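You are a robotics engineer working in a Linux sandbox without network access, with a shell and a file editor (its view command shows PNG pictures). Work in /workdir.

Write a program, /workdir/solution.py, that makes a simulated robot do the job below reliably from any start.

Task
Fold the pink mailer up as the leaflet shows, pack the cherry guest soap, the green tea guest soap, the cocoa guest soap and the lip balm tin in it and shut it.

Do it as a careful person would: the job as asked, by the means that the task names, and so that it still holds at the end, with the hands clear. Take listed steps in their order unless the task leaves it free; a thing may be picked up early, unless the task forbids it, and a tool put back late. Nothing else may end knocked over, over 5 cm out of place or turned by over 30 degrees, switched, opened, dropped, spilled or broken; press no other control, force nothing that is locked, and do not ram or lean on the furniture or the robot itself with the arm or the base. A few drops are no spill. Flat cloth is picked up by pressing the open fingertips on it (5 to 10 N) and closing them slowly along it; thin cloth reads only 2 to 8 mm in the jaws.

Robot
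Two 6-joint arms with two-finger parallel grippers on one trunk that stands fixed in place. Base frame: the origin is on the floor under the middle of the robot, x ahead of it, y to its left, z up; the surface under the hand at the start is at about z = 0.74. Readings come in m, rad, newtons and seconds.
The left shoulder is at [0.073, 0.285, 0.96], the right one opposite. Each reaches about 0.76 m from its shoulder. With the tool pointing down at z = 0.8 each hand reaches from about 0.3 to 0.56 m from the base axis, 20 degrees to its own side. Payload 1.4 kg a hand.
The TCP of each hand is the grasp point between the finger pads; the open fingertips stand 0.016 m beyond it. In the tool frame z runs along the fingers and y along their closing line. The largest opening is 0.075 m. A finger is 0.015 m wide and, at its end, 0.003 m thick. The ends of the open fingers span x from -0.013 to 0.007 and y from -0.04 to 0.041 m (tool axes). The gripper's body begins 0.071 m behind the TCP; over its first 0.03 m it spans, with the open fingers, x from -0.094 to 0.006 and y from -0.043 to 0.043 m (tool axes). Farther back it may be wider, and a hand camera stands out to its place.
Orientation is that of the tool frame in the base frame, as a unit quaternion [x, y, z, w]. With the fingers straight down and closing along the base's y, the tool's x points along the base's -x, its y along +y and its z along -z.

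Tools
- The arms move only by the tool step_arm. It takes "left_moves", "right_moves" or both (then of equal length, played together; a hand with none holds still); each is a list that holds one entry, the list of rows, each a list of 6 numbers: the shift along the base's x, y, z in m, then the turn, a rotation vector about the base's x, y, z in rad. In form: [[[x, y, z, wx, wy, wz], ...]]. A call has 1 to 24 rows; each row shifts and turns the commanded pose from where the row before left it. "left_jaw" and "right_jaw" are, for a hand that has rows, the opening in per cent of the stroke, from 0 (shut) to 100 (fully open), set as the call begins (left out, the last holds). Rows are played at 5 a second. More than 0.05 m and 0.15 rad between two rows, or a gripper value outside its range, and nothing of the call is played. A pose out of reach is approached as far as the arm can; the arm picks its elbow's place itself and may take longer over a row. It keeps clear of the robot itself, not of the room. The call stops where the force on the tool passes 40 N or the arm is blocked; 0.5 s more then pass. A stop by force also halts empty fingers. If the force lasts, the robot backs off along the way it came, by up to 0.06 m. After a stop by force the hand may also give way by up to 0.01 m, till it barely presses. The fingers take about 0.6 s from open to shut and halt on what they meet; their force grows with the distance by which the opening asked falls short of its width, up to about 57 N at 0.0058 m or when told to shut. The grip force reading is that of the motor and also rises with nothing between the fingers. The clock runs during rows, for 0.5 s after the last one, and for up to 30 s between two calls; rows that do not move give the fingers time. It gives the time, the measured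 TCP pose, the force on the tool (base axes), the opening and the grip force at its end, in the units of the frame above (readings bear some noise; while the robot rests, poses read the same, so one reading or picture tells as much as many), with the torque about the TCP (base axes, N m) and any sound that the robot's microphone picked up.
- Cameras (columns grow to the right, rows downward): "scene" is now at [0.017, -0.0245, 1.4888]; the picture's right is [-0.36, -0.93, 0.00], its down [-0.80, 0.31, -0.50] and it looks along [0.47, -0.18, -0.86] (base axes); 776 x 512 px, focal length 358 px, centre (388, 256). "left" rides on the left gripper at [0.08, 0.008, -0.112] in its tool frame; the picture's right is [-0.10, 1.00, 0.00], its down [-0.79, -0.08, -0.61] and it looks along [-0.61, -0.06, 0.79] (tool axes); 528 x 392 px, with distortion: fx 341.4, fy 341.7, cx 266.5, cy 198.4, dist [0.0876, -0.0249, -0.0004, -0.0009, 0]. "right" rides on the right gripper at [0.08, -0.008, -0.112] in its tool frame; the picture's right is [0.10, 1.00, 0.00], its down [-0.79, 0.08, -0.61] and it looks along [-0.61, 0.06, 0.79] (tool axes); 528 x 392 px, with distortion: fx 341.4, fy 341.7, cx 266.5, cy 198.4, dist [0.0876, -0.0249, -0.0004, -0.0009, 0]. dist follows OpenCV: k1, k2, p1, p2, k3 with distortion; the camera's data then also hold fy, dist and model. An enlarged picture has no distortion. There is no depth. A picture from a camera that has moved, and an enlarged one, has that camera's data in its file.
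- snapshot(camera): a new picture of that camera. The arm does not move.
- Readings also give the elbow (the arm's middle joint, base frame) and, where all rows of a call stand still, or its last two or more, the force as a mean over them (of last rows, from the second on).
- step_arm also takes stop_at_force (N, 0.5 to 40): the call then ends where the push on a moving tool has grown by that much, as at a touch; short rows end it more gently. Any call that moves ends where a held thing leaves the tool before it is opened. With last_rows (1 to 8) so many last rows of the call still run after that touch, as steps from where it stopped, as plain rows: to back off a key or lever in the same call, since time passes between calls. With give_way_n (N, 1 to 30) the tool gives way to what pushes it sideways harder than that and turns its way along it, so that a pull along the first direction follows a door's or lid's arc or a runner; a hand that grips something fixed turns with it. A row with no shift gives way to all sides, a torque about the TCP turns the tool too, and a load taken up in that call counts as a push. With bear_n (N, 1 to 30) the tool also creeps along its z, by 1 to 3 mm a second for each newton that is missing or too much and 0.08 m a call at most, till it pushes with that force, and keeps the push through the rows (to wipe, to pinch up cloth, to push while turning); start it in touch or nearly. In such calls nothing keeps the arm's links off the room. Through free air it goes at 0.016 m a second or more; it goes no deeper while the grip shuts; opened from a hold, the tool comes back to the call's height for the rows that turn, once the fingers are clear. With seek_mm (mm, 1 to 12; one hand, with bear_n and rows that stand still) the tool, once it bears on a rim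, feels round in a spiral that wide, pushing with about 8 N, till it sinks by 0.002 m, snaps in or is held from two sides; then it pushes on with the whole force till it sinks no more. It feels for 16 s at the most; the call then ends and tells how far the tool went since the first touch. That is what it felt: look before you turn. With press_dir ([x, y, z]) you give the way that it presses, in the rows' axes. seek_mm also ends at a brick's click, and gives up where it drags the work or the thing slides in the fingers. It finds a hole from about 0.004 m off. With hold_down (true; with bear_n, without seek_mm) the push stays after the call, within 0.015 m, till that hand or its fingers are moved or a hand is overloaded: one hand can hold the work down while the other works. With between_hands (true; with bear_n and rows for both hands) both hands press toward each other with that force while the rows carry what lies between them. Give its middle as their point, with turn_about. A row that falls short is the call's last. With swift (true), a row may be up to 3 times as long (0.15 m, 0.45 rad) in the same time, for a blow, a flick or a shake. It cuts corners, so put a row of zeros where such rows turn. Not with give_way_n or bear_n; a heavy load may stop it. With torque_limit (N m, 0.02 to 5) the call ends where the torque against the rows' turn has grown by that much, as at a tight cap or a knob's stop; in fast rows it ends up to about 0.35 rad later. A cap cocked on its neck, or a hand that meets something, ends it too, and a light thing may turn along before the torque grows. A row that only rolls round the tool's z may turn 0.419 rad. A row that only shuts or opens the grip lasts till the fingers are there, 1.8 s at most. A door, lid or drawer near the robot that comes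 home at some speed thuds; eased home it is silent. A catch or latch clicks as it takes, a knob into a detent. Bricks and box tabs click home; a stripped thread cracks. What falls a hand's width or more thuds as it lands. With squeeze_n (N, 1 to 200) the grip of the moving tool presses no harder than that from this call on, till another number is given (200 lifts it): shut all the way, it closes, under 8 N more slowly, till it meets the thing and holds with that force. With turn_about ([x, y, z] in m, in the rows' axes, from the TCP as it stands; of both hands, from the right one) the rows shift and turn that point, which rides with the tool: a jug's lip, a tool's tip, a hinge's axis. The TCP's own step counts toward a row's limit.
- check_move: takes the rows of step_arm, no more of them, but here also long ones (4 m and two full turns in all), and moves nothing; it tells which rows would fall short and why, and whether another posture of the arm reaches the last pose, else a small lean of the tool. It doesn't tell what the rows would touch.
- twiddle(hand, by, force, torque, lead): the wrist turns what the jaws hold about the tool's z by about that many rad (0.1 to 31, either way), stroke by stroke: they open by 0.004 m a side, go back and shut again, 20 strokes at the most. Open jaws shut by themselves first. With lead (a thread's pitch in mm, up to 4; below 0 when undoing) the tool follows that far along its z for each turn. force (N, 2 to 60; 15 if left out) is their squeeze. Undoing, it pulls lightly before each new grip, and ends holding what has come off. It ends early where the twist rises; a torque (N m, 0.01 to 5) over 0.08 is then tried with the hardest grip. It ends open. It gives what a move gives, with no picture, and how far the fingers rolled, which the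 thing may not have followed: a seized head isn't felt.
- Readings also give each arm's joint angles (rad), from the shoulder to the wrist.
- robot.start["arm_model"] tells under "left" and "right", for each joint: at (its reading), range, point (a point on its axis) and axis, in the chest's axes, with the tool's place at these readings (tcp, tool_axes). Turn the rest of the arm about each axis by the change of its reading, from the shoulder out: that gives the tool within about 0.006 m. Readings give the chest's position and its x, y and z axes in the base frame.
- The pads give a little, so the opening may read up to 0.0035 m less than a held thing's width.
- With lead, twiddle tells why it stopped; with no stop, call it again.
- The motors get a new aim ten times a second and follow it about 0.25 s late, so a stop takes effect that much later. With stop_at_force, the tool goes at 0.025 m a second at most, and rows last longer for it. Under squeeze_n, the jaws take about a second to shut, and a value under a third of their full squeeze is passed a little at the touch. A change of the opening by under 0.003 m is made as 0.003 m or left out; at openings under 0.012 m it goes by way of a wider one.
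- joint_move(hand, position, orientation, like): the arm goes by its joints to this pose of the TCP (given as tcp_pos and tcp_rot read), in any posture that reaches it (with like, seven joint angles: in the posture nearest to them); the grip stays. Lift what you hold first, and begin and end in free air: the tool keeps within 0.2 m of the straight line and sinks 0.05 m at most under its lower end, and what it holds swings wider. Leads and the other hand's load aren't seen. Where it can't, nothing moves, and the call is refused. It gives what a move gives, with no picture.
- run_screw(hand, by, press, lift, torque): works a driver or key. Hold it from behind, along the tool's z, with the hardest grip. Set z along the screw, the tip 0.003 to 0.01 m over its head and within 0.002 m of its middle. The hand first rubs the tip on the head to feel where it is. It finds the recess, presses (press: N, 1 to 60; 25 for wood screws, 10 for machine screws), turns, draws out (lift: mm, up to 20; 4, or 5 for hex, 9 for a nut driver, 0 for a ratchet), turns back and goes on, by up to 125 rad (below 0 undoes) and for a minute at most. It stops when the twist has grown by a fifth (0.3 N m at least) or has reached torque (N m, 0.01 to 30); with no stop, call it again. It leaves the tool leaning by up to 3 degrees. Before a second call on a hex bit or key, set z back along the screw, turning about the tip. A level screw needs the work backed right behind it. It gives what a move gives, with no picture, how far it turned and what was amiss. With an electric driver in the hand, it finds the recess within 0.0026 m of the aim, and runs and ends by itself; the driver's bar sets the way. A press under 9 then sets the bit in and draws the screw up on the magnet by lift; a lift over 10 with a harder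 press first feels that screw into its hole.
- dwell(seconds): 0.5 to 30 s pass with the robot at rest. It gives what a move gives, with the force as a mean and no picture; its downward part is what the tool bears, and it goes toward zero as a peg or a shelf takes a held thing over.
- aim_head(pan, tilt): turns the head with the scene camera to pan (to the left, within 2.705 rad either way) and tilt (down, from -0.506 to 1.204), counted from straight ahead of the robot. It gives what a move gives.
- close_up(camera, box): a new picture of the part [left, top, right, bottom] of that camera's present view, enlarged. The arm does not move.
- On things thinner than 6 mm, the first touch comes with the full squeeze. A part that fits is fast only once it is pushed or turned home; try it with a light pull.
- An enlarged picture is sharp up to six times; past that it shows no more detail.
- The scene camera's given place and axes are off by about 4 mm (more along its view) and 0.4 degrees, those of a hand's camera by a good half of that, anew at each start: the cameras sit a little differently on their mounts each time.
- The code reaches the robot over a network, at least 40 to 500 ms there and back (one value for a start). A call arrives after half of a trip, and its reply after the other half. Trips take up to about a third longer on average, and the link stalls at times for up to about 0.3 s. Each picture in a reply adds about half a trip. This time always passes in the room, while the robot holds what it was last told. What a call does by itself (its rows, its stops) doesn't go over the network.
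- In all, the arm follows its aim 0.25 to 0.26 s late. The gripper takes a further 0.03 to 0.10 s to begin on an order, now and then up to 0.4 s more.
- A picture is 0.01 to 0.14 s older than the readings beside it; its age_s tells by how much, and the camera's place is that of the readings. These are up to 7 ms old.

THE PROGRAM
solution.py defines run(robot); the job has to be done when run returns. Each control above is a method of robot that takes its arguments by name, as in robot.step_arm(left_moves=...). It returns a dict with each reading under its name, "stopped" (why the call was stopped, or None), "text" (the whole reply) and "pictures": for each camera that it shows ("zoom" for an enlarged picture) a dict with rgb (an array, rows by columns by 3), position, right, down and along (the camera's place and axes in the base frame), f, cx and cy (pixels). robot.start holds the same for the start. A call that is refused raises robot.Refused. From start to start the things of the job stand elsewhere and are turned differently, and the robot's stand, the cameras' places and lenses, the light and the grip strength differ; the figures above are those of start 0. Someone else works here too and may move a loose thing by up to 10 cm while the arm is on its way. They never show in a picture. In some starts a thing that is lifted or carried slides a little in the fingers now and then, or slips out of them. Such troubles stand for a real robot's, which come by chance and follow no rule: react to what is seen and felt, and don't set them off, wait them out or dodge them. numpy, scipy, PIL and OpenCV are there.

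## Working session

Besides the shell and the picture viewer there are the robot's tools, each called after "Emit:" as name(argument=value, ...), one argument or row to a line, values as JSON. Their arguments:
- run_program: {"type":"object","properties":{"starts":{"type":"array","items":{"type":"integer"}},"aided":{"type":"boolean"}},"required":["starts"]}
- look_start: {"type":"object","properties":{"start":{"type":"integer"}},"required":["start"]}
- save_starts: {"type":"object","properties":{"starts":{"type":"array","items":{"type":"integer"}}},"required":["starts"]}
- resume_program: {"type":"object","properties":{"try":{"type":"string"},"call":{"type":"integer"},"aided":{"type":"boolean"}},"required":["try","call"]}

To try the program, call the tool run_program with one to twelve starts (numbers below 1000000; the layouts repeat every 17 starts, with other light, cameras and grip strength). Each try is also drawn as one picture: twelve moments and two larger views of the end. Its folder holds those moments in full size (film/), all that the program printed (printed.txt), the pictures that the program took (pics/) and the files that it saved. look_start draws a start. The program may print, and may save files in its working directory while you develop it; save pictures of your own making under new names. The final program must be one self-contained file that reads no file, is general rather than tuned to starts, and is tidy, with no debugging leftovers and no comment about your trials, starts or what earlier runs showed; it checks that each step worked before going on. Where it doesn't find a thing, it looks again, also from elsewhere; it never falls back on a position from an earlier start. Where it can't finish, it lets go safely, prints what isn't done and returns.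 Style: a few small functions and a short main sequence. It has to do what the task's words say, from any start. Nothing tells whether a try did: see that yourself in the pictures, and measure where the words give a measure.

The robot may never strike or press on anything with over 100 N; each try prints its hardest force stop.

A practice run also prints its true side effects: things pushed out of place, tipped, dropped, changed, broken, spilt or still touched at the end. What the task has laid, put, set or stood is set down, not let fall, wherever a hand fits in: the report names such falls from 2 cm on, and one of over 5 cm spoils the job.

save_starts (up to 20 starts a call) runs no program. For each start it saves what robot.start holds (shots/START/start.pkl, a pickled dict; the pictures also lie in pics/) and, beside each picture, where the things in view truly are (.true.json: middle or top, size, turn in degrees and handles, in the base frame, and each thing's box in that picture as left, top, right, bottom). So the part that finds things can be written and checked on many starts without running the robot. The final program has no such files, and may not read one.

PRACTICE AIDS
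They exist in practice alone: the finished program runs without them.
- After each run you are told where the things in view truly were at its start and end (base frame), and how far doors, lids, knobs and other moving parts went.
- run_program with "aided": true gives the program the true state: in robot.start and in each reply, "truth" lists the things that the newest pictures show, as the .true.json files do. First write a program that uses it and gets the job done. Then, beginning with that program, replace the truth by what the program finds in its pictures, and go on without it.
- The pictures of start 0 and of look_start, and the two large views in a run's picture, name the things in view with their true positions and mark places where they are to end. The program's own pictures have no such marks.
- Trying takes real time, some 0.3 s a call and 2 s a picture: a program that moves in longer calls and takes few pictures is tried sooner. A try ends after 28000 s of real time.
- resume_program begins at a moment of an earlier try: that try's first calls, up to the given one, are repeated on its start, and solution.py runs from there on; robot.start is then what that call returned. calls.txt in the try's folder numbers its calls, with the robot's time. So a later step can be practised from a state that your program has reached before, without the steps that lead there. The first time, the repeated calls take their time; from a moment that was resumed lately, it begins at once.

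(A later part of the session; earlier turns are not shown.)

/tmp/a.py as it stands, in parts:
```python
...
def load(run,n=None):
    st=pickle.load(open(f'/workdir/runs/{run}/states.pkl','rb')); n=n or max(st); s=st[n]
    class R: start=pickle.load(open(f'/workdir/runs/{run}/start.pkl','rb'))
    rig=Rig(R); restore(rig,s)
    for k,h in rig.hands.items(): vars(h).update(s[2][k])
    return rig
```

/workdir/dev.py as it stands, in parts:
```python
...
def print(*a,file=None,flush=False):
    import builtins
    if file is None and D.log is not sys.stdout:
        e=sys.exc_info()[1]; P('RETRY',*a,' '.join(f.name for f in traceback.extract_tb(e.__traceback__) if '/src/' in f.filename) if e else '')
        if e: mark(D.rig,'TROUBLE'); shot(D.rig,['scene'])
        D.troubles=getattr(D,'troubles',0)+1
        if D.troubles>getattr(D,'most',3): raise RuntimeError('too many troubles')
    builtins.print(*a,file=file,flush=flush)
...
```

```bash
cd /workdir; cat src/i_sides.py src/j_goods.py
```

```text
FRONT_GRIPS = grid([-100], [30, 45], [-45, -35, -25, -15], [1, -1])
FRONT_GRIPS = pinch(FRONT_GRIPS[:, :2], *FRONT_GRIPS[:, 2:].T)
PROP = key((-35, 100, 65), tilt(0, 54), ZERO, PALM, jaw=50)


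def flap_keys():
    """The shut fingers slide in under the side flap, stand its outer wall up, and climb to its inner wall."""
    return [key((u, v, z), tilt(0, pitch, lean), [0, -push, 0]) for u, v, z, pitch, lean, push in (
        (-15, 252, 42, 8, 52, 0), (-15, 195, 32, 8, 52, 0), (-15, 168, 32, 10, 52, 1), (-12, 146, 41, 12, 55, 1.5),
        (-5, 128, 54, 20, 57, 1.5), (5, 106, 53, 28, 48, 2), (12, 110, 100, 42, 12, 1))]


def straddle(u, v, z, jaw, pitch=50, lean=0, force=ZERO):
    """Fingers on either side of the side wall, the inner fingertip at u, v, z."""
    return key((u, v, z), tilt(0, pitch, lean), force, [0, -jaw / 2, 0], jaw=jaw)


def roll_keys():
    return [straddle(u, v, z, 75, 48, 0, [0, -inward, -down]) for u, v, z, inward, down in (
        (20, 92, 103, 3, 1), (20, 73, 90, 2, 3), (20, 62, 80, 1, 4), (20, 54, 65, 0, 3), (40, 54, 52, 0, 2))]


def close_keys():
    return [straddle(42, v, z, jaw) for v, z, jaw in ((60, 38, 66), (64, 31, 56), (70, 26, 44), (77, 23, 33), (95, 22, 8))]


def prop_jobs(hand):
    return [(hand, PROP), (hand, key((75, 144, 26), tilt(0, 0, 50))), (hand.mate, carry(hand.mate)),
            (hand.mate, key((120, 110, 100), tilt(0, 5, 45)))]


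def side_jobs(hand):
    keys = [*flap_keys()[:2], *flap_keys()[3::2], roll_keys()[0], roll_keys()[3], close_keys()[-1]]
    return [(hand, k) for k in keys] + [(hand.mate, k) for k in (carry(hand.mate), tipped(hand.mate))]


def fold_ear(hand, name, end):
    """Pushes an ear round and beyond, so that it stays square. A back wall that is not held gives way meanwhile."""
    first, back = hand.angle(name), hand.angle("back")
    give = end > 0 and hand.mate.held == "front"
    push_round(hand, name, [(angle, end * (64 + height), 99.8 + out, push, off, back + give * more)
                            for angle, height, out, push, off, more in (
        (first, 26, 44, 0, 9, 0), (first + 20, 25, 44, 2, 0, 5), (max(55, first + 30), 24, 44, 2, 0, 8),
        (max(85, first + 40), 24, 44, 2, 0, 6), (122, 20, 44, 1.5, 0, -3), (156, 18, 42, 1.5, 0, -13))], 3, "back")


def fold_ears(hand):
    for name, end in (("front_ear", -1), ("back_ear", 1)):
        if hand.angle(name) < 79:
            fold_ear(hand, name, end)


def keep_hold(hand):
    """The hand has clamped a side of the box, and holds it from now on."""
    hand.held, hand.grip = "base", hand.place()
    press_down(hand)


def stand_lid(hand):
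    """Pushes the lid until the back wall is seen to stand just short of square; returns the key that leads away from it."""
    rig = hand.rig
    inspect(hand, back=10)
    outside, behind, upright, clear = behind_lid(
        hand, 2, ((200, 100), 0, 12, {}), ((215, 92), 0.8, 0, dict(back=85)), ((215, 106), 0, 25, dict(back=86)))
    arrive(hand, outside)
    hand.do(behind, upright, step=20, rest=1)
    hand.expect(back=84, lid=3)
    for _ in range(6):
        track(rig, [look(rig, hand), overview(rig)], {"back": 5})
        short = 88 - hand.angle("back")
        if abs(short) < 1.3:
            break
        hand.do(upright._replace(T=about([64, 0, 0], rot(-Y, short)) @ hand.place(), force=ZERO), keep=1, step=6, rest=1)
    return clear


def prop_walls(hand):
    """Holds front and back wall square with one hand: its palm keeps the front ear down, and its fingers clamp the back ear
    while the other hand pushes the lid upright."""
    mate = hand.mate
    arrive(hand, backed(PROP, up=70))
    hand.do(backed(PROP, up=10), step=20)
    hand.do(backed(PROP, up=4), keep=1, step=8)
    hand.bear(PROP._replace(force=-14 * Z), step=8, turn=0.05)
    hand.go(jaw=5.5, rest=3)
    mate.withdraw(jaw=30, back=55)
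    clear = stand_lid(mate)
    hand.go(jaw=0, rest=4, squeeze_n=200)
    mate.do(clear)
    hand.expect(lid=1, front=90, back_ear=90, front_ear=90)
    inspect(mate, back=8)
    require(1 < hand.opening < 5 and 84 < hand.angle("back") < 91, "the walls do not stand square")
    keep_hold(hand)


def raise_flap(hand):
    """The other hand tips the box so that the fingers get under the side flap."""
    mate, (outside, beneath, *keys) = hand.mate, flap_keys()
    arrive(hand, backed(outside, up=15))
    mate.bear(tipped(mate))
    hand.do(outside, beneath)
    press_down(mate, step=15)
    for k in keys:
        hand.do(k, step=15)
    hand.do(straddle(12, 111, 102, 75, 45, 5), jaw=75)
    hand.expect(outer=84, top=3, inner=3)
    track(hand.rig, [look(hand.rig, hand), overview(hand.rig)], {hand.own("outer"): 25})
    require(hand.angle("outer") > 60, f"the {hand.name} flap does not come up")


def regain_flap(hand):
    """Pushes a side that was rolled before, and has sprung back, up again with the outer finger."""
    outside, upright = (straddle(20, v, z, 75, 48, 30) for v, z in ((95, 88), (48, 85)))
    arrive(hand, backed(outside, up=40))
    hand.do(outside, upright, step=12)


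def roll_over(hand, keys):
    """Rolls the inner wall over the ears and down, and brings the fingers together round the double wall."""
    for k in keys:
        hand.do(k, keep=0.6 * (k.T[2, 3] < 70), step=10)
    require(hand.place()[2, 3] < 70, f"the {hand.name} inner wall does not roll over")
    hand.expect(outer=52, top=55, inner=57)
    *keys, last = close_keys()
    for k in keys:
        hand.do(k, keep=1, jaw=k.jaw, step=8)
    hand.do(last, keep=0.5, jaw=last.jaw, step=6, rest=4, squeeze_n=200)


def squeeze_wall(hand):
    """Waits until the fingers have drawn the tabs over the floor to their slots."""
    for _ in range(5):
        if hand.opening > 11:
            hand.go(hand.q, rest=5)
    require(8.2 < hand.opening < 11, f"the {hand.name} wall does not close")


def lock(hand):
    """The palm presses on the top of the lightly squeezed wall until its tabs hook, and then, with open fingers, clicks them home."""
    rig, jaw = hand.rig, 8
    squeeze_wall(hand)
    rest = hand.posture(about(hand.place()[:3, 3], rot(Y, -2)) @ hand.place())

    def press(down, up, **options):
        lever = np.cross(hand.tip()[:3, :3] @ -PALM, up * Z)
        hand.go(hand.leaning(rest, (up - down) * Z, PALM, lever, 0.24), step=4, turn=0.03, **options)

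    for count in range(4):
        if count:
            hand.go(jaw=jaw, rest=5)
            squeeze_wall(hand)
        jaw = np.clip(jaw + (hand.squeeze - 10) / 12, 7, 10)
        for load in ((15, 3), (25, 6), (35, 10), (42, 15), (35, 10), (10, 0)):
            if "click" not in rig.heard:
                press(*load, rest=4)
        press(24, 0, jaw=15, rest=4)
        hand.go(rest)
        if "click" in rig.heard:
            break
    hand.locked = True
    hand.expect(outer=90, top=88, inner=92, front_ear=90, back_ear=90, front=88, back=88)


def clamp_side(hand):
    hand.go(jaw=0, rest=2, squeeze_n=200)
    require(7 < hand.opening < 11, f"the {hand.name} hand does not hold its wall")
    keep_hold(hand)


def take_side(hand):
    k = straddle(42, 82, 24, 34)
    arrive(hand, backed(k, up=75))
    hand.do(k, keep=0.5, step=15)
    clamp_side(hand)


def fold_side(hand):
    """Folds one side while the other hand holds the box; then this hand holds it."""
    hold_box(hand.mate, side_jobs)
    hand.rig.heard = ""
    if hand.angle("top") < 25:
        fold_ears(hand)
        raise_flap(hand)
        roll_over(hand, roll_keys())
    else:
        regain_flap(hand)
        roll_over(hand, roll_keys()[3:])
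    lock(hand)
    clamp_side(hand)
    let_go(hand.mate)


# The goods: their place on the box's floor, and their colour and its spread as red, blue and light of a view.
TIN = "lip balm tin"
SLOTS = {"cherry soap": (29, 44), "green tea soap": (-21, 10), "cocoa soap": (29, -44), TIN: (-22, -52)}
COLOURS = {"cherry soap": [(0.47, 0.14, -0.1), (0.11, 0.15, 0.8)], "green tea soap": [(-0.14, -0.51, 0.1), (0.25, 0.25, 0.9)],
           "cocoa soap": [(0.34, -0.21, -0.6), (0.13, 0.1, 0.55)], TIN: [(0.76, 0.22, -0.6), (0.3, 0.22, 0.6)]}
BAND = [(0.06, -0.05, 0.3), (0.14, 0.14, 0.65)]
BOARD, THICK = 8, 18
PLAN = grid(np.arange(150, 800, 2.5), np.arange(-750, 750, 2.5), [TABLE + THICK]).reshape(260, 600, 3)


def likeness(view, colour):
    d = sum(((image - middle) / spread) ** 2 for image, middle, spread in zip((view.red, view.blue, view.light), *colour))
    return 1 / (1 + d * d)


def stencils(name, yaw):
    """Weights around a thing's middle, seen from above, for its own colour and for that of a soap's band."""
    u, v, _ = abs(grid(np.arange(-20, 21), np.arange(-20, 21), [0]).reshape(41, 41, 3) * 2.5 @ rot(Z, yaw)).transpose(2, 0, 1)
    r = np.hypot(u, v) - 16 if name == TIN else np.maximum(u - 31, v - 21)
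    inside = ramp(r, 1.2, -1.2)
    ring, own, band = (np.float32(m / m.sum()) for m in (ramp(r, 2, 5) * (r < 11), inside * ramp(u, 12, 15), inside * ramp(u, 15, 12)))
    return [np.float32(inside / inside.sum()) - 2 * ring] if name == TIN else [own - ring, band - 0.7 * ring - 0.5 * own]


def spot(name, views, level):
    """Where the pictures show this thing best, if it lies so high above the table: the middle of its underside, and a score."""
    sums = np.zeros((3, *PLAN.shape[:2]), np.float32)
    for view in views:
        points = apply(inv(view.C), PLAN + level * Z)
        weight = view.sample(view.free, points) * (points[..., 2] > 60) * (view.f * (view.C[2, 3] - TABLE) / norm(points) ** 2) ** 2
        sums += weight * [view.sample(image, points) for image in (likeness(view, COLOURS[name]), likeness(view, BAND), view.free)]
    images, yaws = sums[:2] / (sums[2] + 0.01), [0] if name == TIN else range(0, 180, 6)
    scores = np.array([[cv2.filter2D(image, -1, k) for image, k in zip(images, stencils(name, yaw))] for yaw in yaws])
    scores = 1.5 * scores[:, 0] if name == TIN else scores.min(1) + 0.3 * scores.max(1)
    k, i, j = np.unravel_index(scores.argmax(), scores.shape)
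    return pose(PLAN[i, j] + (level - THICK) * Z, rot(Z, yaws[k])), scores.max()


def in_box(rig, T):
    return (abs((inv(rig.M) @ T)[:2, 3]) < [55, 88]).all()


def sight(rig, name, view):
    """Notes the thing's place if the view shows it: on its board, on the bare table or in the box."""
    T, score = spot(name, [view], BOARD)
    around = apply(inv(view.C) @ T, [[rot(Z, a) @ [37, 0, -4] for a in range(0, 360, 20)]])
    level = CARD if in_box(rig, T) else 0 if view.sample(view.wood, around).mean() > 0.4 else BOARD
    if level != BOARD:
        T, score = spot(name, [view], level)
    if score > 0.42:
        rig.goods[name] = T
    return score > 0.42


def find(rig, name):
    """Looks for the thing where it was seen last, then all over the table."""
    last, tried = rig.goods[name][:3, 3], []
    for target in (last, last, *sorted(grid([330, 480], [-440, -220, 0, 220, 440], [TABLE]), key=lambda p: norm(p - last))):
        hand = rig.hands["left" if target[1] > rig.M[1, 3] / 2 else "right"]
        if sight(rig, name, view_from(hand, target, avoid=tried)):
            return
        tried = [hand.q]
    raise Trouble(f"the {name} is not found")


def pack_keys(hand, name):
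    """Keys to hover before the thing, take it, lift it, hold it over its slot and lay it there; and their cost.
    The jaws close across a soap, and in the box from front to back."""
    rig = hand.rig
    yaw, pitch, way, lean = np.radians(grid(range(0, 360, 20 if name == TIN else 180), range(-20, 41, 5), (-90, 90), range(0, 25, 6)).T)
    grip = pose(5 * Z, turns(1, -pitch) @ DOWN)
    taken = Key(hand.local(rig.goods[name] @ pose(ZERO, turns(2, yaw)) @ grip), ZERO, ZERO, ZERO, 70, {})
    slot = pose([*SLOTS[name], CARD] + np.outer(18 * np.sin(lean), Z), turns(1, -lean) @ turns(2, way))
    laid = Key(hand.local(rig.M @ slot @ grip), ZERO, ZERO, ZERO, 42, {})
    cost = 4 * lean + abs(pitch - 0.1) + 0.3 * norm(hand.posture(backed(taken, 55).T) - hand.q)
    return hand.choose([backed(taken, 55), taken, backed(taken, up=85), backed(laid, up=90), laid], cost, mates=())[::2]


def pick(hand, name, width):
    """Takes and lifts the thing after a close look; returns the key that lays it in its slot as it is held."""
    for attempt in range(4):
        hover, taken, lifted, _, laid = pack_keys(hand, name)[0]
        if attempt and norm((hand.posture(hover.T) - hand.aim) * WEIGHTS) < 0.4:
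            break
        hand.travel(hand.posture(hover.T), hover.jaw)
        require(attempt < 3 and sight(hand.rig, name, look(hand.rig, hand)), f"the {name} is not where it was")
    hand.do(backed(taken, 24), keep=0.5, step=20)
    hand.do(taken, keep=1, step=10)
    hand.go(jaw=0, rest=5, squeeze_n=15)
    require(abs(hand.opening - width) < 3.5, f"the {name} is not gripped")
    laid = laid._replace(T=laid.T @ pose((inv(taken.T) @ hand.place())[:3, 3] * [1, 0, 1]), jaw=None)
    hand.fetched = hand.command(lifted), hand.command(taken)
    hand.do(lifted, keep=1)
    return laid


def pack(rig, name):
    hand, width = min(rig.hands.values(), key=lambda hand: pack_keys(hand, name)[1]), 37 if name == TIN else 41.5
    laid = pick(hand, name, width)
    arrive(hand, backed(laid, up=90))
    for up, keep in ((35, 0.5), (10, 1)):
        require(abs(hand.opening - width) < 5, f"the {name} has slipped out")
        hand.do(backed(laid, up=up), keep=keep, step=20)
    hand.do(laid._replace(force=-2 * Z), keep=1, step=5)
    hand.go(jaw=width + 9, rest=2)
    hand.fetched, rig.goods[name] = None, rig.M @ pose([*SLOTS[name], CARD])
    hand.do(backed(laid, 35), backed(laid, 35, 70), keep=0.7)
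    hand.idle = True
    if not sight(rig, name, look(rig, hand)):
        find(rig, name)
    require(in_box(rig, rig.goods[name]), f"the {name} is not in the box")


def put_back(hand):
    """Sets what the hand still carries down where it was taken."""
    above, down = hand.fetched
    if hand.opening > 30:
        hand.travel(above)
        hand.go(down, step=12)
    hand.fetched = None


def pack_goods(rig):
    for name in SLOTS:
        if name not in rig.packed:
            find(rig, name)
            if not in_box(rig, rig.goods[name]):
                pack(rig, name)
            rig.packed.append(name)
```

```bash
cd /workdir; cat src/k_lid.py src/z_main.py dev.py solution.py sum.sh mocksum.sh
```

```text
TUCK_GRIPS = grid([283], [-25, 0, 25], range(170, 241, 10), [1, -1])
TUCK_GRIPS = pinch(TUCK_GRIPS[:, :2], *TUCK_GRIPS[:, 2:].T)
TUCK_FOLD = [dict(tuck=tuck, lid=lid) for tuck, lid in ((8, 0), (35, 2), (60, 3), (85, 3))]


def hold_tuck(hand, states):
    """Takes the tuck from above and presses the box down through the upright lid."""
    if hand.held != "tuck":
        take(hand, "tuck", TUCK_GRIPS, states)
    hand.bear(carry(hand, -9 * Z, **states[0]))
    hand.expect(**states[0])


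def fold_wing(hand):
    """Overfolds a wing so far that it stays just short of square, and will rub on the side wall."""
    for last in (142, 151, 160):
        first = hand.angle("wing")
        push_round(hand, "wing", [(angle, 189, 91.4 + out, push, off, 0) for angle, out, push, off in (
            (first, 44, 0, 10), (first + 22, 44, 2.5, 0), (max(55, first + 30), 44, 2.5, 0), (max(88, first + 40), 44, 2.5, 0),
            (122, 42, 2, 0), (last, 40, 2, 0))], 4)
        inspect(hand, wing=20)
        if hand.angle("wing") > 77:
            return
    raise Trouble(f"the {hand.name} wing does not stay in")


def fold_tuck(hand):
    """Bends the tuck forward and holds it so that its crease sets."""
    hand.bearing = None
    hand.do(*[carry(hand, [1.5, 0, -6], -130 * Y, 32 * Z, **state) for state in TUCK_FOLD[1:]], step=20, rest=12)
    hand.do(carry(hand, tuck=50, lid=0), step=20)
    hand.expect(tuck=50, lid=0)
    let_go(hand)


def vee(lid, tuck, pitch, along, more, down):
    """One finger behind the lid and one on the tuck, this far along it: they squeeze the two to a wedge and carry it."""
    def way(angle):
        return rot(-Y, angle) @ Z

    top, out = np.array([64, 0, 64.8]) + 123.7 * way(lid), along * way(lid + tuck) + 1.5 * way(lid + tuck - 90)
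    across = way(90 + pitch)
    jaw = max((out @ way(lid + 90) + 1.5) / (across @ way(lid + 90)), out @ across + 1.5) + more
    return key(top + out - across * jaw / 2, tilt(-90, pitch), [-0.3 * down * (lid > 5), 0, -down], jaw=jaw, lid=lid, tuck=tuck)


BEND = 120


def closing_keys(lid=0, tuck=0):
    """The tuck is bent back just enough for its edge to pass inside the front wall: its spring is what keeps the lid shut."""
    return [vee(max(a, lid), max(b, tuck), *row) for a, b, *row in (
        (0, 52, 22, 42, 10, 0), (0, 90, 20, 42, 8, 2), (6, 114, 20, 42, 0, 2), (16, BEND, 20, 44, 0, 3), (28, BEND, 20, 44, 0, 3),
        (40, BEND, 22, 42, 0, 3), (52, BEND, 26, 38, 0, 3), (60, BEND, 28, 32, 0, 3), (67, 116, 28, 26, 0, 3), (75, 112, 20, 22, 0, 3))]


def pressing_keys():
    return [key((u, 0, z), tilt(-90, 8), -down * Z, 30 * Y, jaw=60, lid=85, tuck=92)
            for u, z, down in ((-30, 95, 0), (-36, 80, 3), (-36, 66, 6), (-36, 66, 14))]


def shut_lid(hand):
    """Leads the lid down, unless the tuck is in already, and holds it shut while its crease sets."""
    lid = hand.angle("lid")
    keys = (closing_keys(lid, hand.angle("tuck")) if lid < 70 else []) + pressing_keys()
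    arrive(hand, backed(keys[0], 22)._replace(jaw=42))
    for k in keys:
        hand.do(k, jaw=k.jaw, step=12, rest=35 if k is keys[-1] else 1, squeeze_n=200)
    hand.expect(lid=88, tuck=90, wing=90)
    hand.mate.expect(wing=90)
    hand.withdraw(up=70)
    inspect(hand, lid=20)
    require(hand.angle("lid") > 84, "the lid does not stay shut")


def lid_cost(hand):
    return worry(np.min([hand.room(hand.posture(k.T), k.jaw, mates=()) for k in closing_keys()], 0))


def end_jobs(closer):
    """What both hands do at the folded box, and what this one does to shut it."""
    def at_tuck(hand, state, v, heading):
        return hand, Key(hand.panel("tuck", **state) @ pinch((283, v), heading, -1), ZERO, ZERO, ZERO, 3, {})

    return [(hand, key((29, 44, z), tilt(-90, 20, 0))) for hand in (closer, closer.mate) for z in (8, 100)] + \
           [at_tuck(closer, state, 0, 195) for state in TUCK_FOLD[::3]] + [at_tuck(closer.mate, TUCK_FOLD[0], 25, 225)] + \
           [(closer, k) for k in closing_keys()[::4]]


def close_box(rig):
    closer = min(rig.hands.values(), key=lid_cost)
    for hand in (closer, closer.mate):
        if hand.angle("wing") < 75 and hand.angle("lid") < 30:
            if hand.held:
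                let_go(hand)
            hand.park()
            hold_tuck(hand.mate, TUCK_FOLD if hand.mate is closer else TUCK_FOLD[:1])
            fold_wing(hand)
    if closer.mate.held:
        let_go(closer.mate)
    closer.mate.park()
    if closer.angle("tuck") < 35 and closer.angle("lid") < 30:
        hold_tuck(closer, TUCK_FOLD)
        fold_tuck(closer)
    shut_lid(closer)


def find_things(rig):
    views = survey(rig)
    rig.goods = {name: spot(name, views, BOARD)[0] for name in SLOTS}


def hold_front(rig):
    """Gets a hand to hold the front wall: from above if it stands, else by prying it off the table."""
    if rig.angles.get("front", 0) > 38:
        hand = min(rig.hands.values(), key=lambda hand: worry(hand.room(hand.posture(held_key(hand).T), 3, mates=())))
        take(hand, "front", FRONT_GRIPS, ({}, dict(front=90)))
    else:
        hand = lay_out(rig)
        take_front_wall(hand)
        break_back_crease(hand)
    return hand


def stand_walls(rig):
    hand = next((hand for hand in rig.hands.values() if hand.held), None) or hold_front(rig)
    if hand.angle("back") < 55:
        raise_back_wall(hand.mate)
    raise_front_wall(hand)
    hold_box(hand, prop_jobs, back=10)
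    fold_ears(hand.mate)
    prop_walls(hand.mate)


def set_box(hand):
    """Slides the folded box to where it is packed and shut best, lets go and sees that it holds together."""
    rig = hand.rig
    places = [best_place(rig, [*end_jobs(closer), (hand, carry(hand))], together=False) for closer in rig.hands.values()]
    hand.mate.park()
    shift(hand, min(places, key=lambda place: place[1])[0])
    let_go(hand)
    inspect(hand, left_outer=12, right_outer=12)
    for hand in rig.hands.values():
        if hand.angle("outer") < 78:
            hand.locked = False
            hand.expect(top=55, inner=57)
    require(hand.locked and hand.mate.locked, "a side wall has come open")


def fold_box(rig):
    hands = list(rig.hands.values())
    if not any(hand.locked or hand.held == "base" for hand in hands):
        stand_walls(rig)
    for hand in sorted(hands, key=lambda hand: bool(hand.held)):
        if not hand.locked:
            if not hand.mate.held:
                take_side(hand.mate)
            if hand.held:
                let_go(hand)
            fold_side(hand)
    for hand in hands:
        if hand.held:
            set_box(hand)


def clear_hands(rig, keep_hold):
    """Brings the hands to rest; but one that holds the box well may go on holding it."""
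    for hand in sorted(rig.hands.values(), key=lambda hand: bool(hand.held)):
        try:
            if hand.fetched:
                put_back(hand)
            if hand.held:
                press_down(hand, step=15)
            if not (keep_hold and hand.held and 0.8 < hand.opening < 12):
                if not hand.idle:
                    let_go(hand)
                hand.park()
        except Trouble as trouble:
            print(f"The {hand.name} hand is not clear: {trouble}.")


def take_stock(rig):
    """Looks at how the mailer stands now, with every crease in doubt that is neither held nor locked."""
    loose = {"back": 25, "lid": 25, "tuck": 25, "left_wing": 25, "right_wing": 25}
    for hand in rig.hands.values():
        if not hand.locked:
            loose.update({hand.own(name): 30 for name in ("outer", "front_ear", "back_ear")})
    if any(hand.locked or hand.held == "base" for hand in rig.hands.values()):
        del loose["back"]
    elif not any(hand.held for hand in rig.hands.values()):
        loose = {"front": 30, **loose}
    rig.angles.update(lift=0, swing=0, roll=0)
    inspect(next(hand for hand in rig.hands.values() if not hand.held), **loose)


def attempt(rig, step):
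    """Tries a step until it has worked, each time from what is seen anew. Tells whether it has."""
    for count in range(5):
        try:
            if count and rig.goods:
                take_stock(rig)
            step(rig)
            return True
        except (Trouble, ValueError, IndexError, cv2.error) as trouble:
            print(f"Trouble: {trouble}.")
            clear_hands(rig, keep_hold=count < 3)
    return False


def run(robot):
    rig = Rig(robot)
    steps = [(find_things, "finding the mailer"), (fold_box, "folding it"), (pack_goods, "packing it"), (close_box, "shutting it")]
    while steps and attempt(rig, steps[0][0]):
        steps.pop(0)
    clear_hands(rig, keep_hold=False)
    print("Not done: " + ", ".join(what for _, what in steps) + "." if steps else "The mailer is folded, packed and shut.")
import glob,pickle,os,copy,time,sys,traceback,inspect as _ins
for _f in sorted(glob.glob('/workdir/src/*.py')): exec(compile(open(_f).read(),_f,'exec'))
np.set_printoptions(precision=1,suppress=True,linewidth=220)
SN={'front':'F','back':'B','lid':'L','tuck':'T'}
for _h in SIDE:
    for _a,_b in (('outer','o'),('top','t'),('inner','i'),('front_ear','fe'),('back_ear','be'),('wing','w')): SN[f'{_h}_{_a}']=_h[0]+_b
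def tname(n):
    n=n[12:].replace(' wall','').replace('lid wing','wing'); return 'tuck' if 'tuck' in n else n.replace(' ','_')
def xyy(M): return np.array([M[0,3],M[1,3],azimuth(M[:3,0])])
def iv(v): return '['+' '.join(f'{x:.0f}' for x in v)+']'
class D: film=(); when=lambda who:True; log=sys.stdout; n=0; rig=None; seen={}; shown={}; mt=None; lastmt=None; items={}; t0=time.time(); gauge=np.zeros(3); states={}
def P(*a): print(*a,file=D.log,flush=True)
def caller():
    fr=[f.name for f in traceback.extract_stack() if '/src/' in f.filename and f.name not in ('send','play','go','do','bear','<lambda>','<listcomp>')]
    return '/'.join(fr[-2:])
def truth(r):
    for t in r.get('truth') or []:
        if t['name']=='pink mailer': D.mt=(round(t['centre'][0]*1e3),round(t['centre'][1]*1e3),round(t['yaw']+90),round(t['tilt']))
        elif 'now' in t: D.seen[tname(t['name'])]=t['now']
        elif ('soap' in t['name'] or 'tin' in t['name'] or 'board' in t['name']) and 'centre' in t and 'goal' not in t['name']: D.items[t['name']]=(*np.round(np.array(t['centre'])*1e3),t['yaw']+90,t['tilt'])
def changes():
    c={k:v for k,v in D.seen.items() if abs(v-D.shown.get(k,0))>1.4}; D.shown.update(c)
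    o=' '.join(f'{SN.get(k,k)}={v:.0f}' for k,v in c.items())
    if D.mt and (D.lastmt is None or max(abs(np.array(D.mt)-D.lastmt))>1): o+=f' M{iv(D.mt)}'; D.lastmt=D.mt
    for k,v in D.items.items():
        if k in D.shown and max(abs(np.array(v)-D.shown[k]))>3: o+=f' {k[:5]}{iv(v)}'; D.shown[k]=v
        D.shown.setdefault(k,v)
    return o
class Spy:
    def __init__(s,robot): s.robot,s.start,s.Refused=robot,robot.start,robot.Refused; truth(s.start)
    def __getattr__(s,k):
        def f(**kw):
            D.n+=1; r=getattr(s.robot,k)(**kw); truth(r); return r
        return f
_send=Rig.send
def shot(s,cams=None):
    for cam in cams or D.film:
        if cam=='scene':
            first=s.robot.start['pictures']['scene']; p=apply(inv(s.scene)@s.M,grid([-130,260],[-230,230],[0,170])); px=p[:,:2]/p[:,2:]*first['f']+[first['cx'],first['cy']]
            size=np.array(first['rgb'].shape[1::-1]); box=[*np.clip(px.min(0),0,size-80),*np.clip(px.max(0),80,size)]
        else: box=[0,0,528,392]
        n=D.n; cv2.imwrite(f'f{n:03d}{cam[0]}.png',s.robot.close_up(camera=cam,box=[int(k) for k in box])['pictures']['zoom']['rgb'][...,::-1])
def send(s,aims,**kw):
    r=_send(s,aims,**kw); c=changes(); who=caller()
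    if 'travel' in who and not c and not r: return r
    if r and 'left the tool' not in r:
        P('   STOPPED',*[f'{h.name[0]} q{iv(np.degrees(h.q))} aim{iv(np.degrees(p[-1]))}' for h,p in aims.items()],[k for k in s.reply if ' ' in k and len(k)>20])
        if 'reach' in r:
            h,p=next(iter(aims.items())); A,B=chain(h.name,np.array([h.q,p[-1]]))[6]@TCP
            P('   CHECK',s.robot.check_move(**{h.name+'_moves':[[(gap(A,B)/[1000,1000,1000,1,1,1]).tolist()]]})['text'][:400].replace('\n',' '))
    o=f'{D.n} {who} '
    for i,h in enumerate(aims):
        F=(h.push()@(s.M@h.mirror)[:3,:3])
        if i==0 or h.bearing is None: o+=f"{h.name[0]}{iv(h.place()[:3,3])}P{iv(F)}"+(f"w{h.opening:.1f}/{h.squeeze:.0f} " if 1<h.opening<72 else ' ')
    P(o+c+(f' STOP {r[:200]}' if r else '')+(f" [{s.reply['heard']}]" if s.reply.get('heard') else ''))
    lag=max(abs(h.aim-h.q).max() for h in s.hands.values())
    if lag>0.16: P(f'   LAG {lag:.2f}')
    if D.film and D.when(who): shot(s)
    return r
Rig.send=send
_track=track
def track(rig,views,loose={}):
    global fit
    f0=fit; res=[]
    def spyfit(*a): r=f0(*a); res.append(f'{r[2]}/{r[3]:.2f}'); return r
    fit=spyfit; before=xyy(rig.M)
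    try: ok=_track(rig,views,loose)
    finally: fit=f0
    err=xyy(rig.M)-np.array(D.mt[:3])-D.gauge if D.mt else 0
    bad=' '.join(f'{SN[k]}{rig.angles.get(k,0):.0f}({v:.0f})' for k,v in D.seen.items() if abs(rig.angles.get(k,0)-v)>5 or k in loose)
    P(f'{D.n} track {"" if ok else "FAIL"}',*res,'moved',iv(xyy(rig.M)-before),'err',err,bad,changes())
    pickle.dump((before,rig.M,rig.angles,dict(D.seen),D.mt,D.gauge,loose,[(v.picture,v.C,v.balls) for v in views]),open(f'track{D.n:03d}.pkl','wb'))
    return ok
_choose=Hand.choose
def ways(h,k):
    R=k.T[:3,:3]; return f"{np.degrees(np.arccos(-R[2,2])):.0f}>{azimuth(R[:,2]):.0f}"
def choose(s,keys,cost=0,**kw):
    r=_choose(s,keys,cost,**kw); m=np.min([s.room(s.posture(k.T),k.jaw,k.state,**kw) for k in r[0]],0)
    P(f'   choose {s.name[0]} {caller()} {r[2]:.1f}',ways(s,r[0][0]),iv(m)); return r
Hand.choose=choose
_sweep=sweep
def sweep(h,stages,*a,**kw):
    ks=_sweep(h,stages,*a,**kw); P('   sweep',h.name[0],*[ways(h,k) for k in ks],iv(np.min([h.room(h.posture(k.T),k.jaw,k.state,**kw) for k in ks],0))); return ks
_best=best_place
def best_place(rig,jobs,*a,**kw):
    M,c=_best(rig,jobs,*a,**kw)
    P('   place',jobs[0][0].name[0],iv(xyy(rig.M)),'->',iv(xyy(M)),f'{c:.1f}',*[iv(np.min([h.room(h.posture(k.T,M),k.jaw,mates=()) for g,k in jobs if g is h],0)[:4]) for h in dict(jobs)],f'rim {rig.ground.gap(apply(M,MAILER.edges(panels(np.eye(4),rig.angles))[0])).min():.0f}'); return M,c
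def snapshot(rig):
    return copy.deepcopy(({k:v for k,v in vars(rig).items() if k not in ('robot','reply','hands','ground')},vars(rig.ground),{n:{k:v for k,v in vars(h).items() if k not in ('rig','radii')} for n,h in rig.hands.items()},D.gauge))
def restore(rig,st):
    st[0].setdefault('goods',{})
    vars(rig).update(st[0]); vars(rig.ground).update(st[1]); D.gauge=st[3]
    for n,h in rig.hands.items(): vars(h).update(st[2][n]); h.read(rig.reply); h.aim=h.aim
def mark(rig,name):
    D.states[D.n]=snapshot(rig); pickle.dump(D.states,open('states.pkl','wb')); P(f'=== {D.n} {name} t={rig.reply["clock"]:.0f} real={time.time()-D.t0:.0f}')
def marked(name):
    f=globals()[name]
    def g(a,*b,**kw):
        rig=a if isinstance(a,Rig) else a.rig; mark(rig,name+('' if a is rig else ' '+a.name)); return f(a,*b,**kw)
    globals()[name]=g
_survey=survey
def survey(rig):
    log=D.log; D.log=open('survey.txt','a')
    try: views=_survey(rig); pickle.dump((rig.M,D.items,[(v.picture,v.C,v.balls) for v in views]),open("survey.pkl","wb"))
    finally: D.log=log
    D.gauge=xyy(rig.M)-D.mt[:3] if D.mt else D.gauge; P('gauge',D.gauge,'edge',rig.ground.edge)
    cv2.imwrite('ground.png',np.uint8(np.clip(np.dstack([rig.ground.distances[0]*4+40*(rig.ground.distances[0]>0),rig.ground.distances[1]*4+40*(rig.ground.distances[1]>0),rig.ground.seen[0]*20]),0,255))[::-1,::-1]); return views
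for _n in 'survey lay_out take_front_wall break_back_crease raise_back_wall raise_front_wall hold_box fold_ear prop_walls raise_flap roll_over lock set_box take_stock pack fold_wing fold_tuck shut_lid'.split():
    if _n in globals(): marked(_n)
_run=run
def print(*a,file=None,flush=False):
    import builtins
    if file is None and D.log is not sys.stdout:
        e=sys.exc_info()[1]; P('RETRY',*a,' '.join(f.name for f in traceback.extract_tb(e.__traceback__) if '/src/' in f.filename) if e else '')
        if e: mark(D.rig,'TROUBLE'); shot(D.rig,['scene'])
        D.troubles=getattr(D,'troubles',0)+1
        if D.troubles>getattr(D,'most',3): raise RuntimeError('too many troubles')
    builtins.print(*a,file=file,flush=flush)
def whole(rig,first=0):
    steps=[find_things,fold_box,pack_goods,close_box][first:]
    while steps and attempt(rig,steps[0]): steps.pop(0)
    clear_hands(rig,False); P('LEFT',[s.__name__ for s in steps],{k:round(v) for k,v in D.seen.items()})
def session(robot,steps,resume=None):
    D.log=open('log.txt','w'); spy=Spy(robot)
    if resume:
        f=f'/workdir/runs/{resume[0]}/start.pkl'
        spy.start={**robot.start,'pictures':pickle.load(open(f if os.path.exists(f) else f'/workdir/shots/{resume[0].split("start")[1]}/start.pkl','rb'))['pictures']}
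    pickle.dump(spy.start,open('start.pkl','wb')); rig=D.rig=Rig(spy)
    if resume: D.n=resume[1]; restore(rig,pickle.load(open(f'/workdir/runs/{resume[0]}/states.pkl','rb'))[resume[1]])
    try:
        steps(rig); mark(rig,'END')
    except Exception as e:
        P('FAILED',repr(e),'' if isinstance(e,Trouble) else traceback.format_exc()[-900:],' '.join(f.name for f in traceback.extract_tb(e.__traceback__) if '/src/' in f.filename)); mark(rig,'FAILED')
exec(open('/workdir/dev.py').read())
def run(robot):
    global BEND
    BEND=(114,124)[int(abs(robot.start['left_tcp_pos'][0])*1e4+.5)%2]
    def go(rig):
        P('BEND',BEND); whole(rig)
    session(robot,go)
# summary of a run number: stops, failures and last lines
for d in runs/$1_start*; do echo "## $d: $(grep -c . $d/log.txt) lines, $(grep '^===' $d/log.txt | tail -1)"; grep -E 'STOP|FAIL|CHECK|RETRY' $d/log.txt | grep -v 'left the tool' | cut -c1-${2:-200}; done
python3 mock.py "$@" 2>&1 | python3 -c "
import sys,re
out=[]
for l in sys.stdin:
    if l.startswith('#####'): print(' '.join(out)); out=[l.strip()[6:]+':']; drags=0
    elif 'place' in l:
        m=re.search(r'place (.) (\[.*?\]) -> (\[.*?\]) (\S+)',l); out.append(f'{m[1]}{float(m[4]):.0f}')
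    elif '!' in l: out.append(re.sub(r'\s+',' ',l.strip())[2:70])
    elif 'FAILED' in l or 'Error' in l or 'File' in l: out.append(l.strip()[:200])
    elif ' sim ' in l: out.append(l.split()[1]+'s')
print(' '.join(out))
"
```

```bash
cd /workdir; ls runs/142_start4 | head -30; cat runs/142_start4/log.txt | cut -c1-200; tail -20 runs/142_start4/survey.txt | cut -c1-200; ls runs/142_start4/pics | head -80; cat runs/142_start4/calls.txt | head -60 | cut -c1-150
```

```text
calls.txt
f054s.png
f108s.png
f163s.png
f217s.png
film
film.png
log.txt
pics
printed.txt
solution.py
start.pkl
states.pkl
survey.txt
BEND 124
=== 0 survey t=0 real=0
RETRY Trouble: the mailer does not lie where it lay. attempt find_things survey require
=== 54 TROUBLE t=70 real=99
=== 57 survey t=75 real=103
RETRY Trouble: the mailer does not lie where it lay. attempt find_things survey require
=== 108 TROUBLE t=138 real=184
=== 111 survey t=143 real=189
RETRY Trouble: the mailer does not lie where it lay. attempt find_things survey require
=== 163 TROUBLE t=208 real=270
=== 166 survey t=212 real=275
RETRY Trouble: the mailer does not lie where it lay. attempt find_things survey require
=== 217 TROUBLE t=277 real=356
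FAILED RuntimeError('too many troubles') rkdir/src/f_sight.py", line 119, in survey
    require(all(found) and norm(gap(inv(found[0][0]), inv(found[1][0]))[:3]) < 5, "the mailer does not lie where it lay")
    ~~~~~~~^^^^^^^^^^^^^^^^^^^^^^^^^^^^^^^^^^^^^^^^^^^^^^^^^^^^^^^^^^^^^^^^^^^^^^^^^^^^^^^^^^^^^^^^^^^^^^^^^^^^^^^^^^^^^^
  File "/workdir/src/a_math.py", line 102, in require
    raise Trouble(complaint)
<run_path>.Trouble: the mailer does not lie where it lay

During handling of the above exception, another exception occurred:

Traceback (most recent call last):
  File "<string>", line 131, in session
  File "solution.py", line 6, in go
    P('BEND',BEND); whole(rig)
                    ~~~~~^^^^^
  File "<string>", line 121, in whole
  File "/workdir/src/z_main.py", line 100, in attempt
    print(f"Trouble: {trouble}.")
    ~~~~~^^^^^^^^^^^^^^^^^^^^^^^^
  File "<string>", line 117, in print
RuntimeError: too many troubles
 attempt
=== 218 FAILED t=277 real=358
3 park/travel l[-80 138 225]P[-0 -0 -4]  M[362 -65 -26 0]
000_left.json
000_left.png
000_right.json
000_right.png
000_scene.json
000_scene.png
001_zoom.json
001_zoom.png
002_zoom.json
002_zoom.png
006_zoom.json
006_zoom.png
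007_zoom.json
007_zoom.png
010_zoom.json
010_zoom.png
012_zoom.json
012_zoom.png
015_zoom.json
015_zoom.png
017_zoom.json
017_zoom.png
019_zoom.json
019_zoom.png
023_zoom.json
023_zoom.png
025_zoom.json
025_zoom.png
028_zoom.json
028_zoom.png
030_zoom.json
030_zoom.png
034_zoom.json
034_zoom.png
038_zoom.json
038_zoom.png
040_zoom.json
040_zoom.png
043_zoom.json
043_zoom.png
045_zoom.json
045_zoom.png
047_zoom.json
047_zoom.png
051_zoom.json
051_zoom.png
054_zoom.json
054_zoom.png
056_zoom.json
056_zoom.png
059_zoom.json
059_zoom.png
063_zoom.json
063_zoom.png
065_zoom.json
065_zoom.png
066_zoom.json
066_zoom.png
070_zoom.json
070_zoom.png
071_zoom.json
071_zoom.png
074_zoom.json
074_zoom.png
075_zoom.json
075_zoom.png
078_zoom.json
078_zoom.png
080_zoom.json
080_zoom.png
083_zoom.json
083_zoom.png
085_zoom.json
085_zoom.png
088_zoom.json
088_zoom.png
090_zoom.json
090_zoom.png
092_zoom.json
092_zoom.png
1 0.1 s close_up
2 0.3 s close_up
3 1.6 s step_arm
4 3.3 s step_arm
5 4.7 s step_arm
6 4.8 s close_up
7 5.5 s close_up
8 7.8 s step_arm
9 8.0 s close_up
10 9.6 s step_arm
11 9.7 s close_up
12 11.9 s step_arm
13 12.0 s close_up
14 14.2 s step_arm
15 14.4 s close_up
16 16.4 s step_arm
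17 16.6 s close_up
18 18.0 s step_arm
19 21.0 s step_arm
20 21.1 s close_up
21 22.7 s step_arm
22 22.8 s close_up
23 25.3 s step_arm
24 25.4 s close_up
25 28.1 s step_arm
26 28.2 s close_up
27 31.1 s step_arm
28 33.1 s step_arm
29 33.2 s close_up
30 35.7 s step_arm
31 38.2 s step_arm
32 38.3 s close_up
33 42.5 s step_arm
34 42.6 s close_up
35 45.3 s step_arm
36 45.5 s close_up
37 47.1 s step_arm
38 47.2 s close_up
39 49.3 s step_arm
40 49.5 s close_up
41 51.5 s step_arm
42 54.5 s step_arm
43 54.6 s close_up
44 57.0 s step_arm
45 57.0 s close_up
46 59.4 s step_arm
47 59.5 s close_up
48 62.1 s step_arm
49 62.2 s close_up
50 64.4 s step_arm
51 67.4 s step_arm
52 67.5 s close_up
53 70.3 s step_arm
54 70.4 s close_up
55 72.5 s close_up
56 73.6 s step_arm
57 74.6 s step_arm
58 74.7 s close_up
59 74.9 s close_up
60 76.0 s step_arm
```

```bash
cd /workdir; python3 - <<'E'
import json,glob
from PIL import Image
fs=sorted(glob.glob('runs/142_start4/pics/0[0-5]*_zoom.png'))
for f in fs:
    j=json.load(open(f[:-3]+'json')); print(f[-12:],Image.open(f).size,[round(x,3) for x in j['position']],round(j['f']))
E
cat mont.py
```

```text
001_zoom.png (528, 393) [0.184, 0.079, 1.124] 351
002_zoom.png (528, 393) [0.201, -0.189, 1.126] 351
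006_zoom.png (776, 512) [0.199, -1.378, 2.014] 703
007_zoom.png (776, 512) [0.199, -1.378, 2.014] 1968
010_zoom.png (528, 393) [0.345, 0.08, 1.032] 351
012_zoom.png (528, 393) [0.169, 0.126, 0.964] 351
015_zoom.png (528, 393) [0.193, -0.173, 0.997] 351
017_zoom.png (528, 393) [0.45, 0.093, 1.037] 351
019_zoom.png (528, 393) [0.191, 0.011, 0.967] 351
023_zoom.png (528, 393) [0.368, 0.161, 0.971] 351
025_zoom.png (528, 393) [0.536, 0.144, 0.984] 351
028_zoom.png (528, 393) [0.286, -0.123, 1.058] 351
030_zoom.png (528, 393) [0.243, 0.39, 1.008] 351
034_zoom.png (528, 393) [0.271, 0.275, 1.052] 351
038_zoom.png (528, 393) [0.189, -0.089, 1.01] 351
040_zoom.png (528, 393) [0.436, -0.209, 1.06] 351
043_zoom.png (528, 393) [0.295, 0.054, 1.025] 351
045_zoom.png (528, 393) [0.192, -0.03, 0.998] 351
047_zoom.png (528, 393) [0.281, -0.255, 1.033] 351
051_zoom.png (528, 393) [0.267, -0.383, 0.995] 351
054_zoom.png (528, 393) [0.242, -0.162, 1.085] 351
056_zoom.png (528, 393) [0.502, -0.358, 0.994] 351
059_zoom.png (528, 393) [0.188, -0.348, 1.02] 351
import sys,glob
from PIL import Image,ImageDraw
# mont.py out cols width files...
out,cols,w=sys.argv[1],int(sys.argv[2]),int(sys.argv[3]); fs=sys.argv[4:]
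ims=[Image.open(f).convert('RGB') for f in fs]
h=max(int(i.height*w/i.width) for i in ims)
W=Image.new('RGB',(w*cols,h*((len(ims)+cols-1)//cols)))
for k,(i,f) in enumerate(zip(ims,fs)):
    i=i.resize((w,int(i.height*w/i.width)),Image.LANCZOS); ImageDraw.Draw(i).text((3,3),f.split('/')[-1][:-4],fill=(255,255,0))
    W.paste(i,((k%cols)*w,(k//cols)*h))
W.save('pics/'+out+'.png')
```

```bash
cd /workdir; python3 - <<'E'
import json,glob
from PIL import Image
for s in (4,12):
  fs=sorted(glob.glob(f'runs/142_start{s}/pics/*_zoom.png'))
  for f in fs[:60]:
    j=json.load(open(f[:-3]+'json'))
    if Image.open(f).size[0]!=528: print(s,f[-12:],Image.open(f).size,[round(x,3) for x in j['position']],round(j['f']))
E
python3 mont.py m 2 776 runs/142_start4/pics/007_zoom.png runs/142_start4/pics/065_zoom.png
```

```text
4 006_zoom.png (776, 512) [0.199, -1.378, 2.014] 703
4 007_zoom.png (776, 512) [0.199, -1.378, 2.014] 1968
4 065_zoom.png (776, 512) [0.199, -1.378, 2.014] 1968
4 066_zoom.png (776, 512) [0.199, -1.378, 2.014] 1765
4 074_zoom.png (776, 512) [0.199, -1.378, 2.014] 703
4 075_zoom.png (776, 512) [0.199, -1.378, 2.014] 1979
4 130_zoom.png (776, 512) [0.199, -1.378, 2.014] 1968
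4 131_zoom.png (776, 512) [0.199, -1.378, 2.014] 1774
4 138_zoom.png (776, 512) [0.199, -1.378, 2.014] 703
4 139_zoom.png (776, 512) [0.199, -1.378, 2.014] 1957
12 005_zoom.png (776, 512) [-0.615, -0.726, 1.407] 703
12 007_zoom.png (776, 512) [-0.615, -0.726, 1.407] 1813
12 063_zoom.png (776, 512) [-0.615, -0.726, 1.407] 1795
12 064_zoom.png (776, 512) [-0.615, -0.726, 1.407] 1757
12 072_zoom.png (776, 512) [-0.615, -0.726, 1.407] 703
12 073_zoom.png (776, 512) [-0.615, -0.726, 1.407] 1813
12 126_zoom.png (776, 512) [-0.615, -0.726, 1.407] 1801
12 127_zoom.png (776, 512) [-0.615, -0.726, 1.407] 703
12 131_zoom.png (776, 512) [-0.615, -0.726, 1.407] 1795
12 135_zoom.png (776, 512) [-0.615, -0.726, 1.407] 1795
12 146_zoom.png (776, 512) [-0.615, -0.726, 1.407] 1807
```

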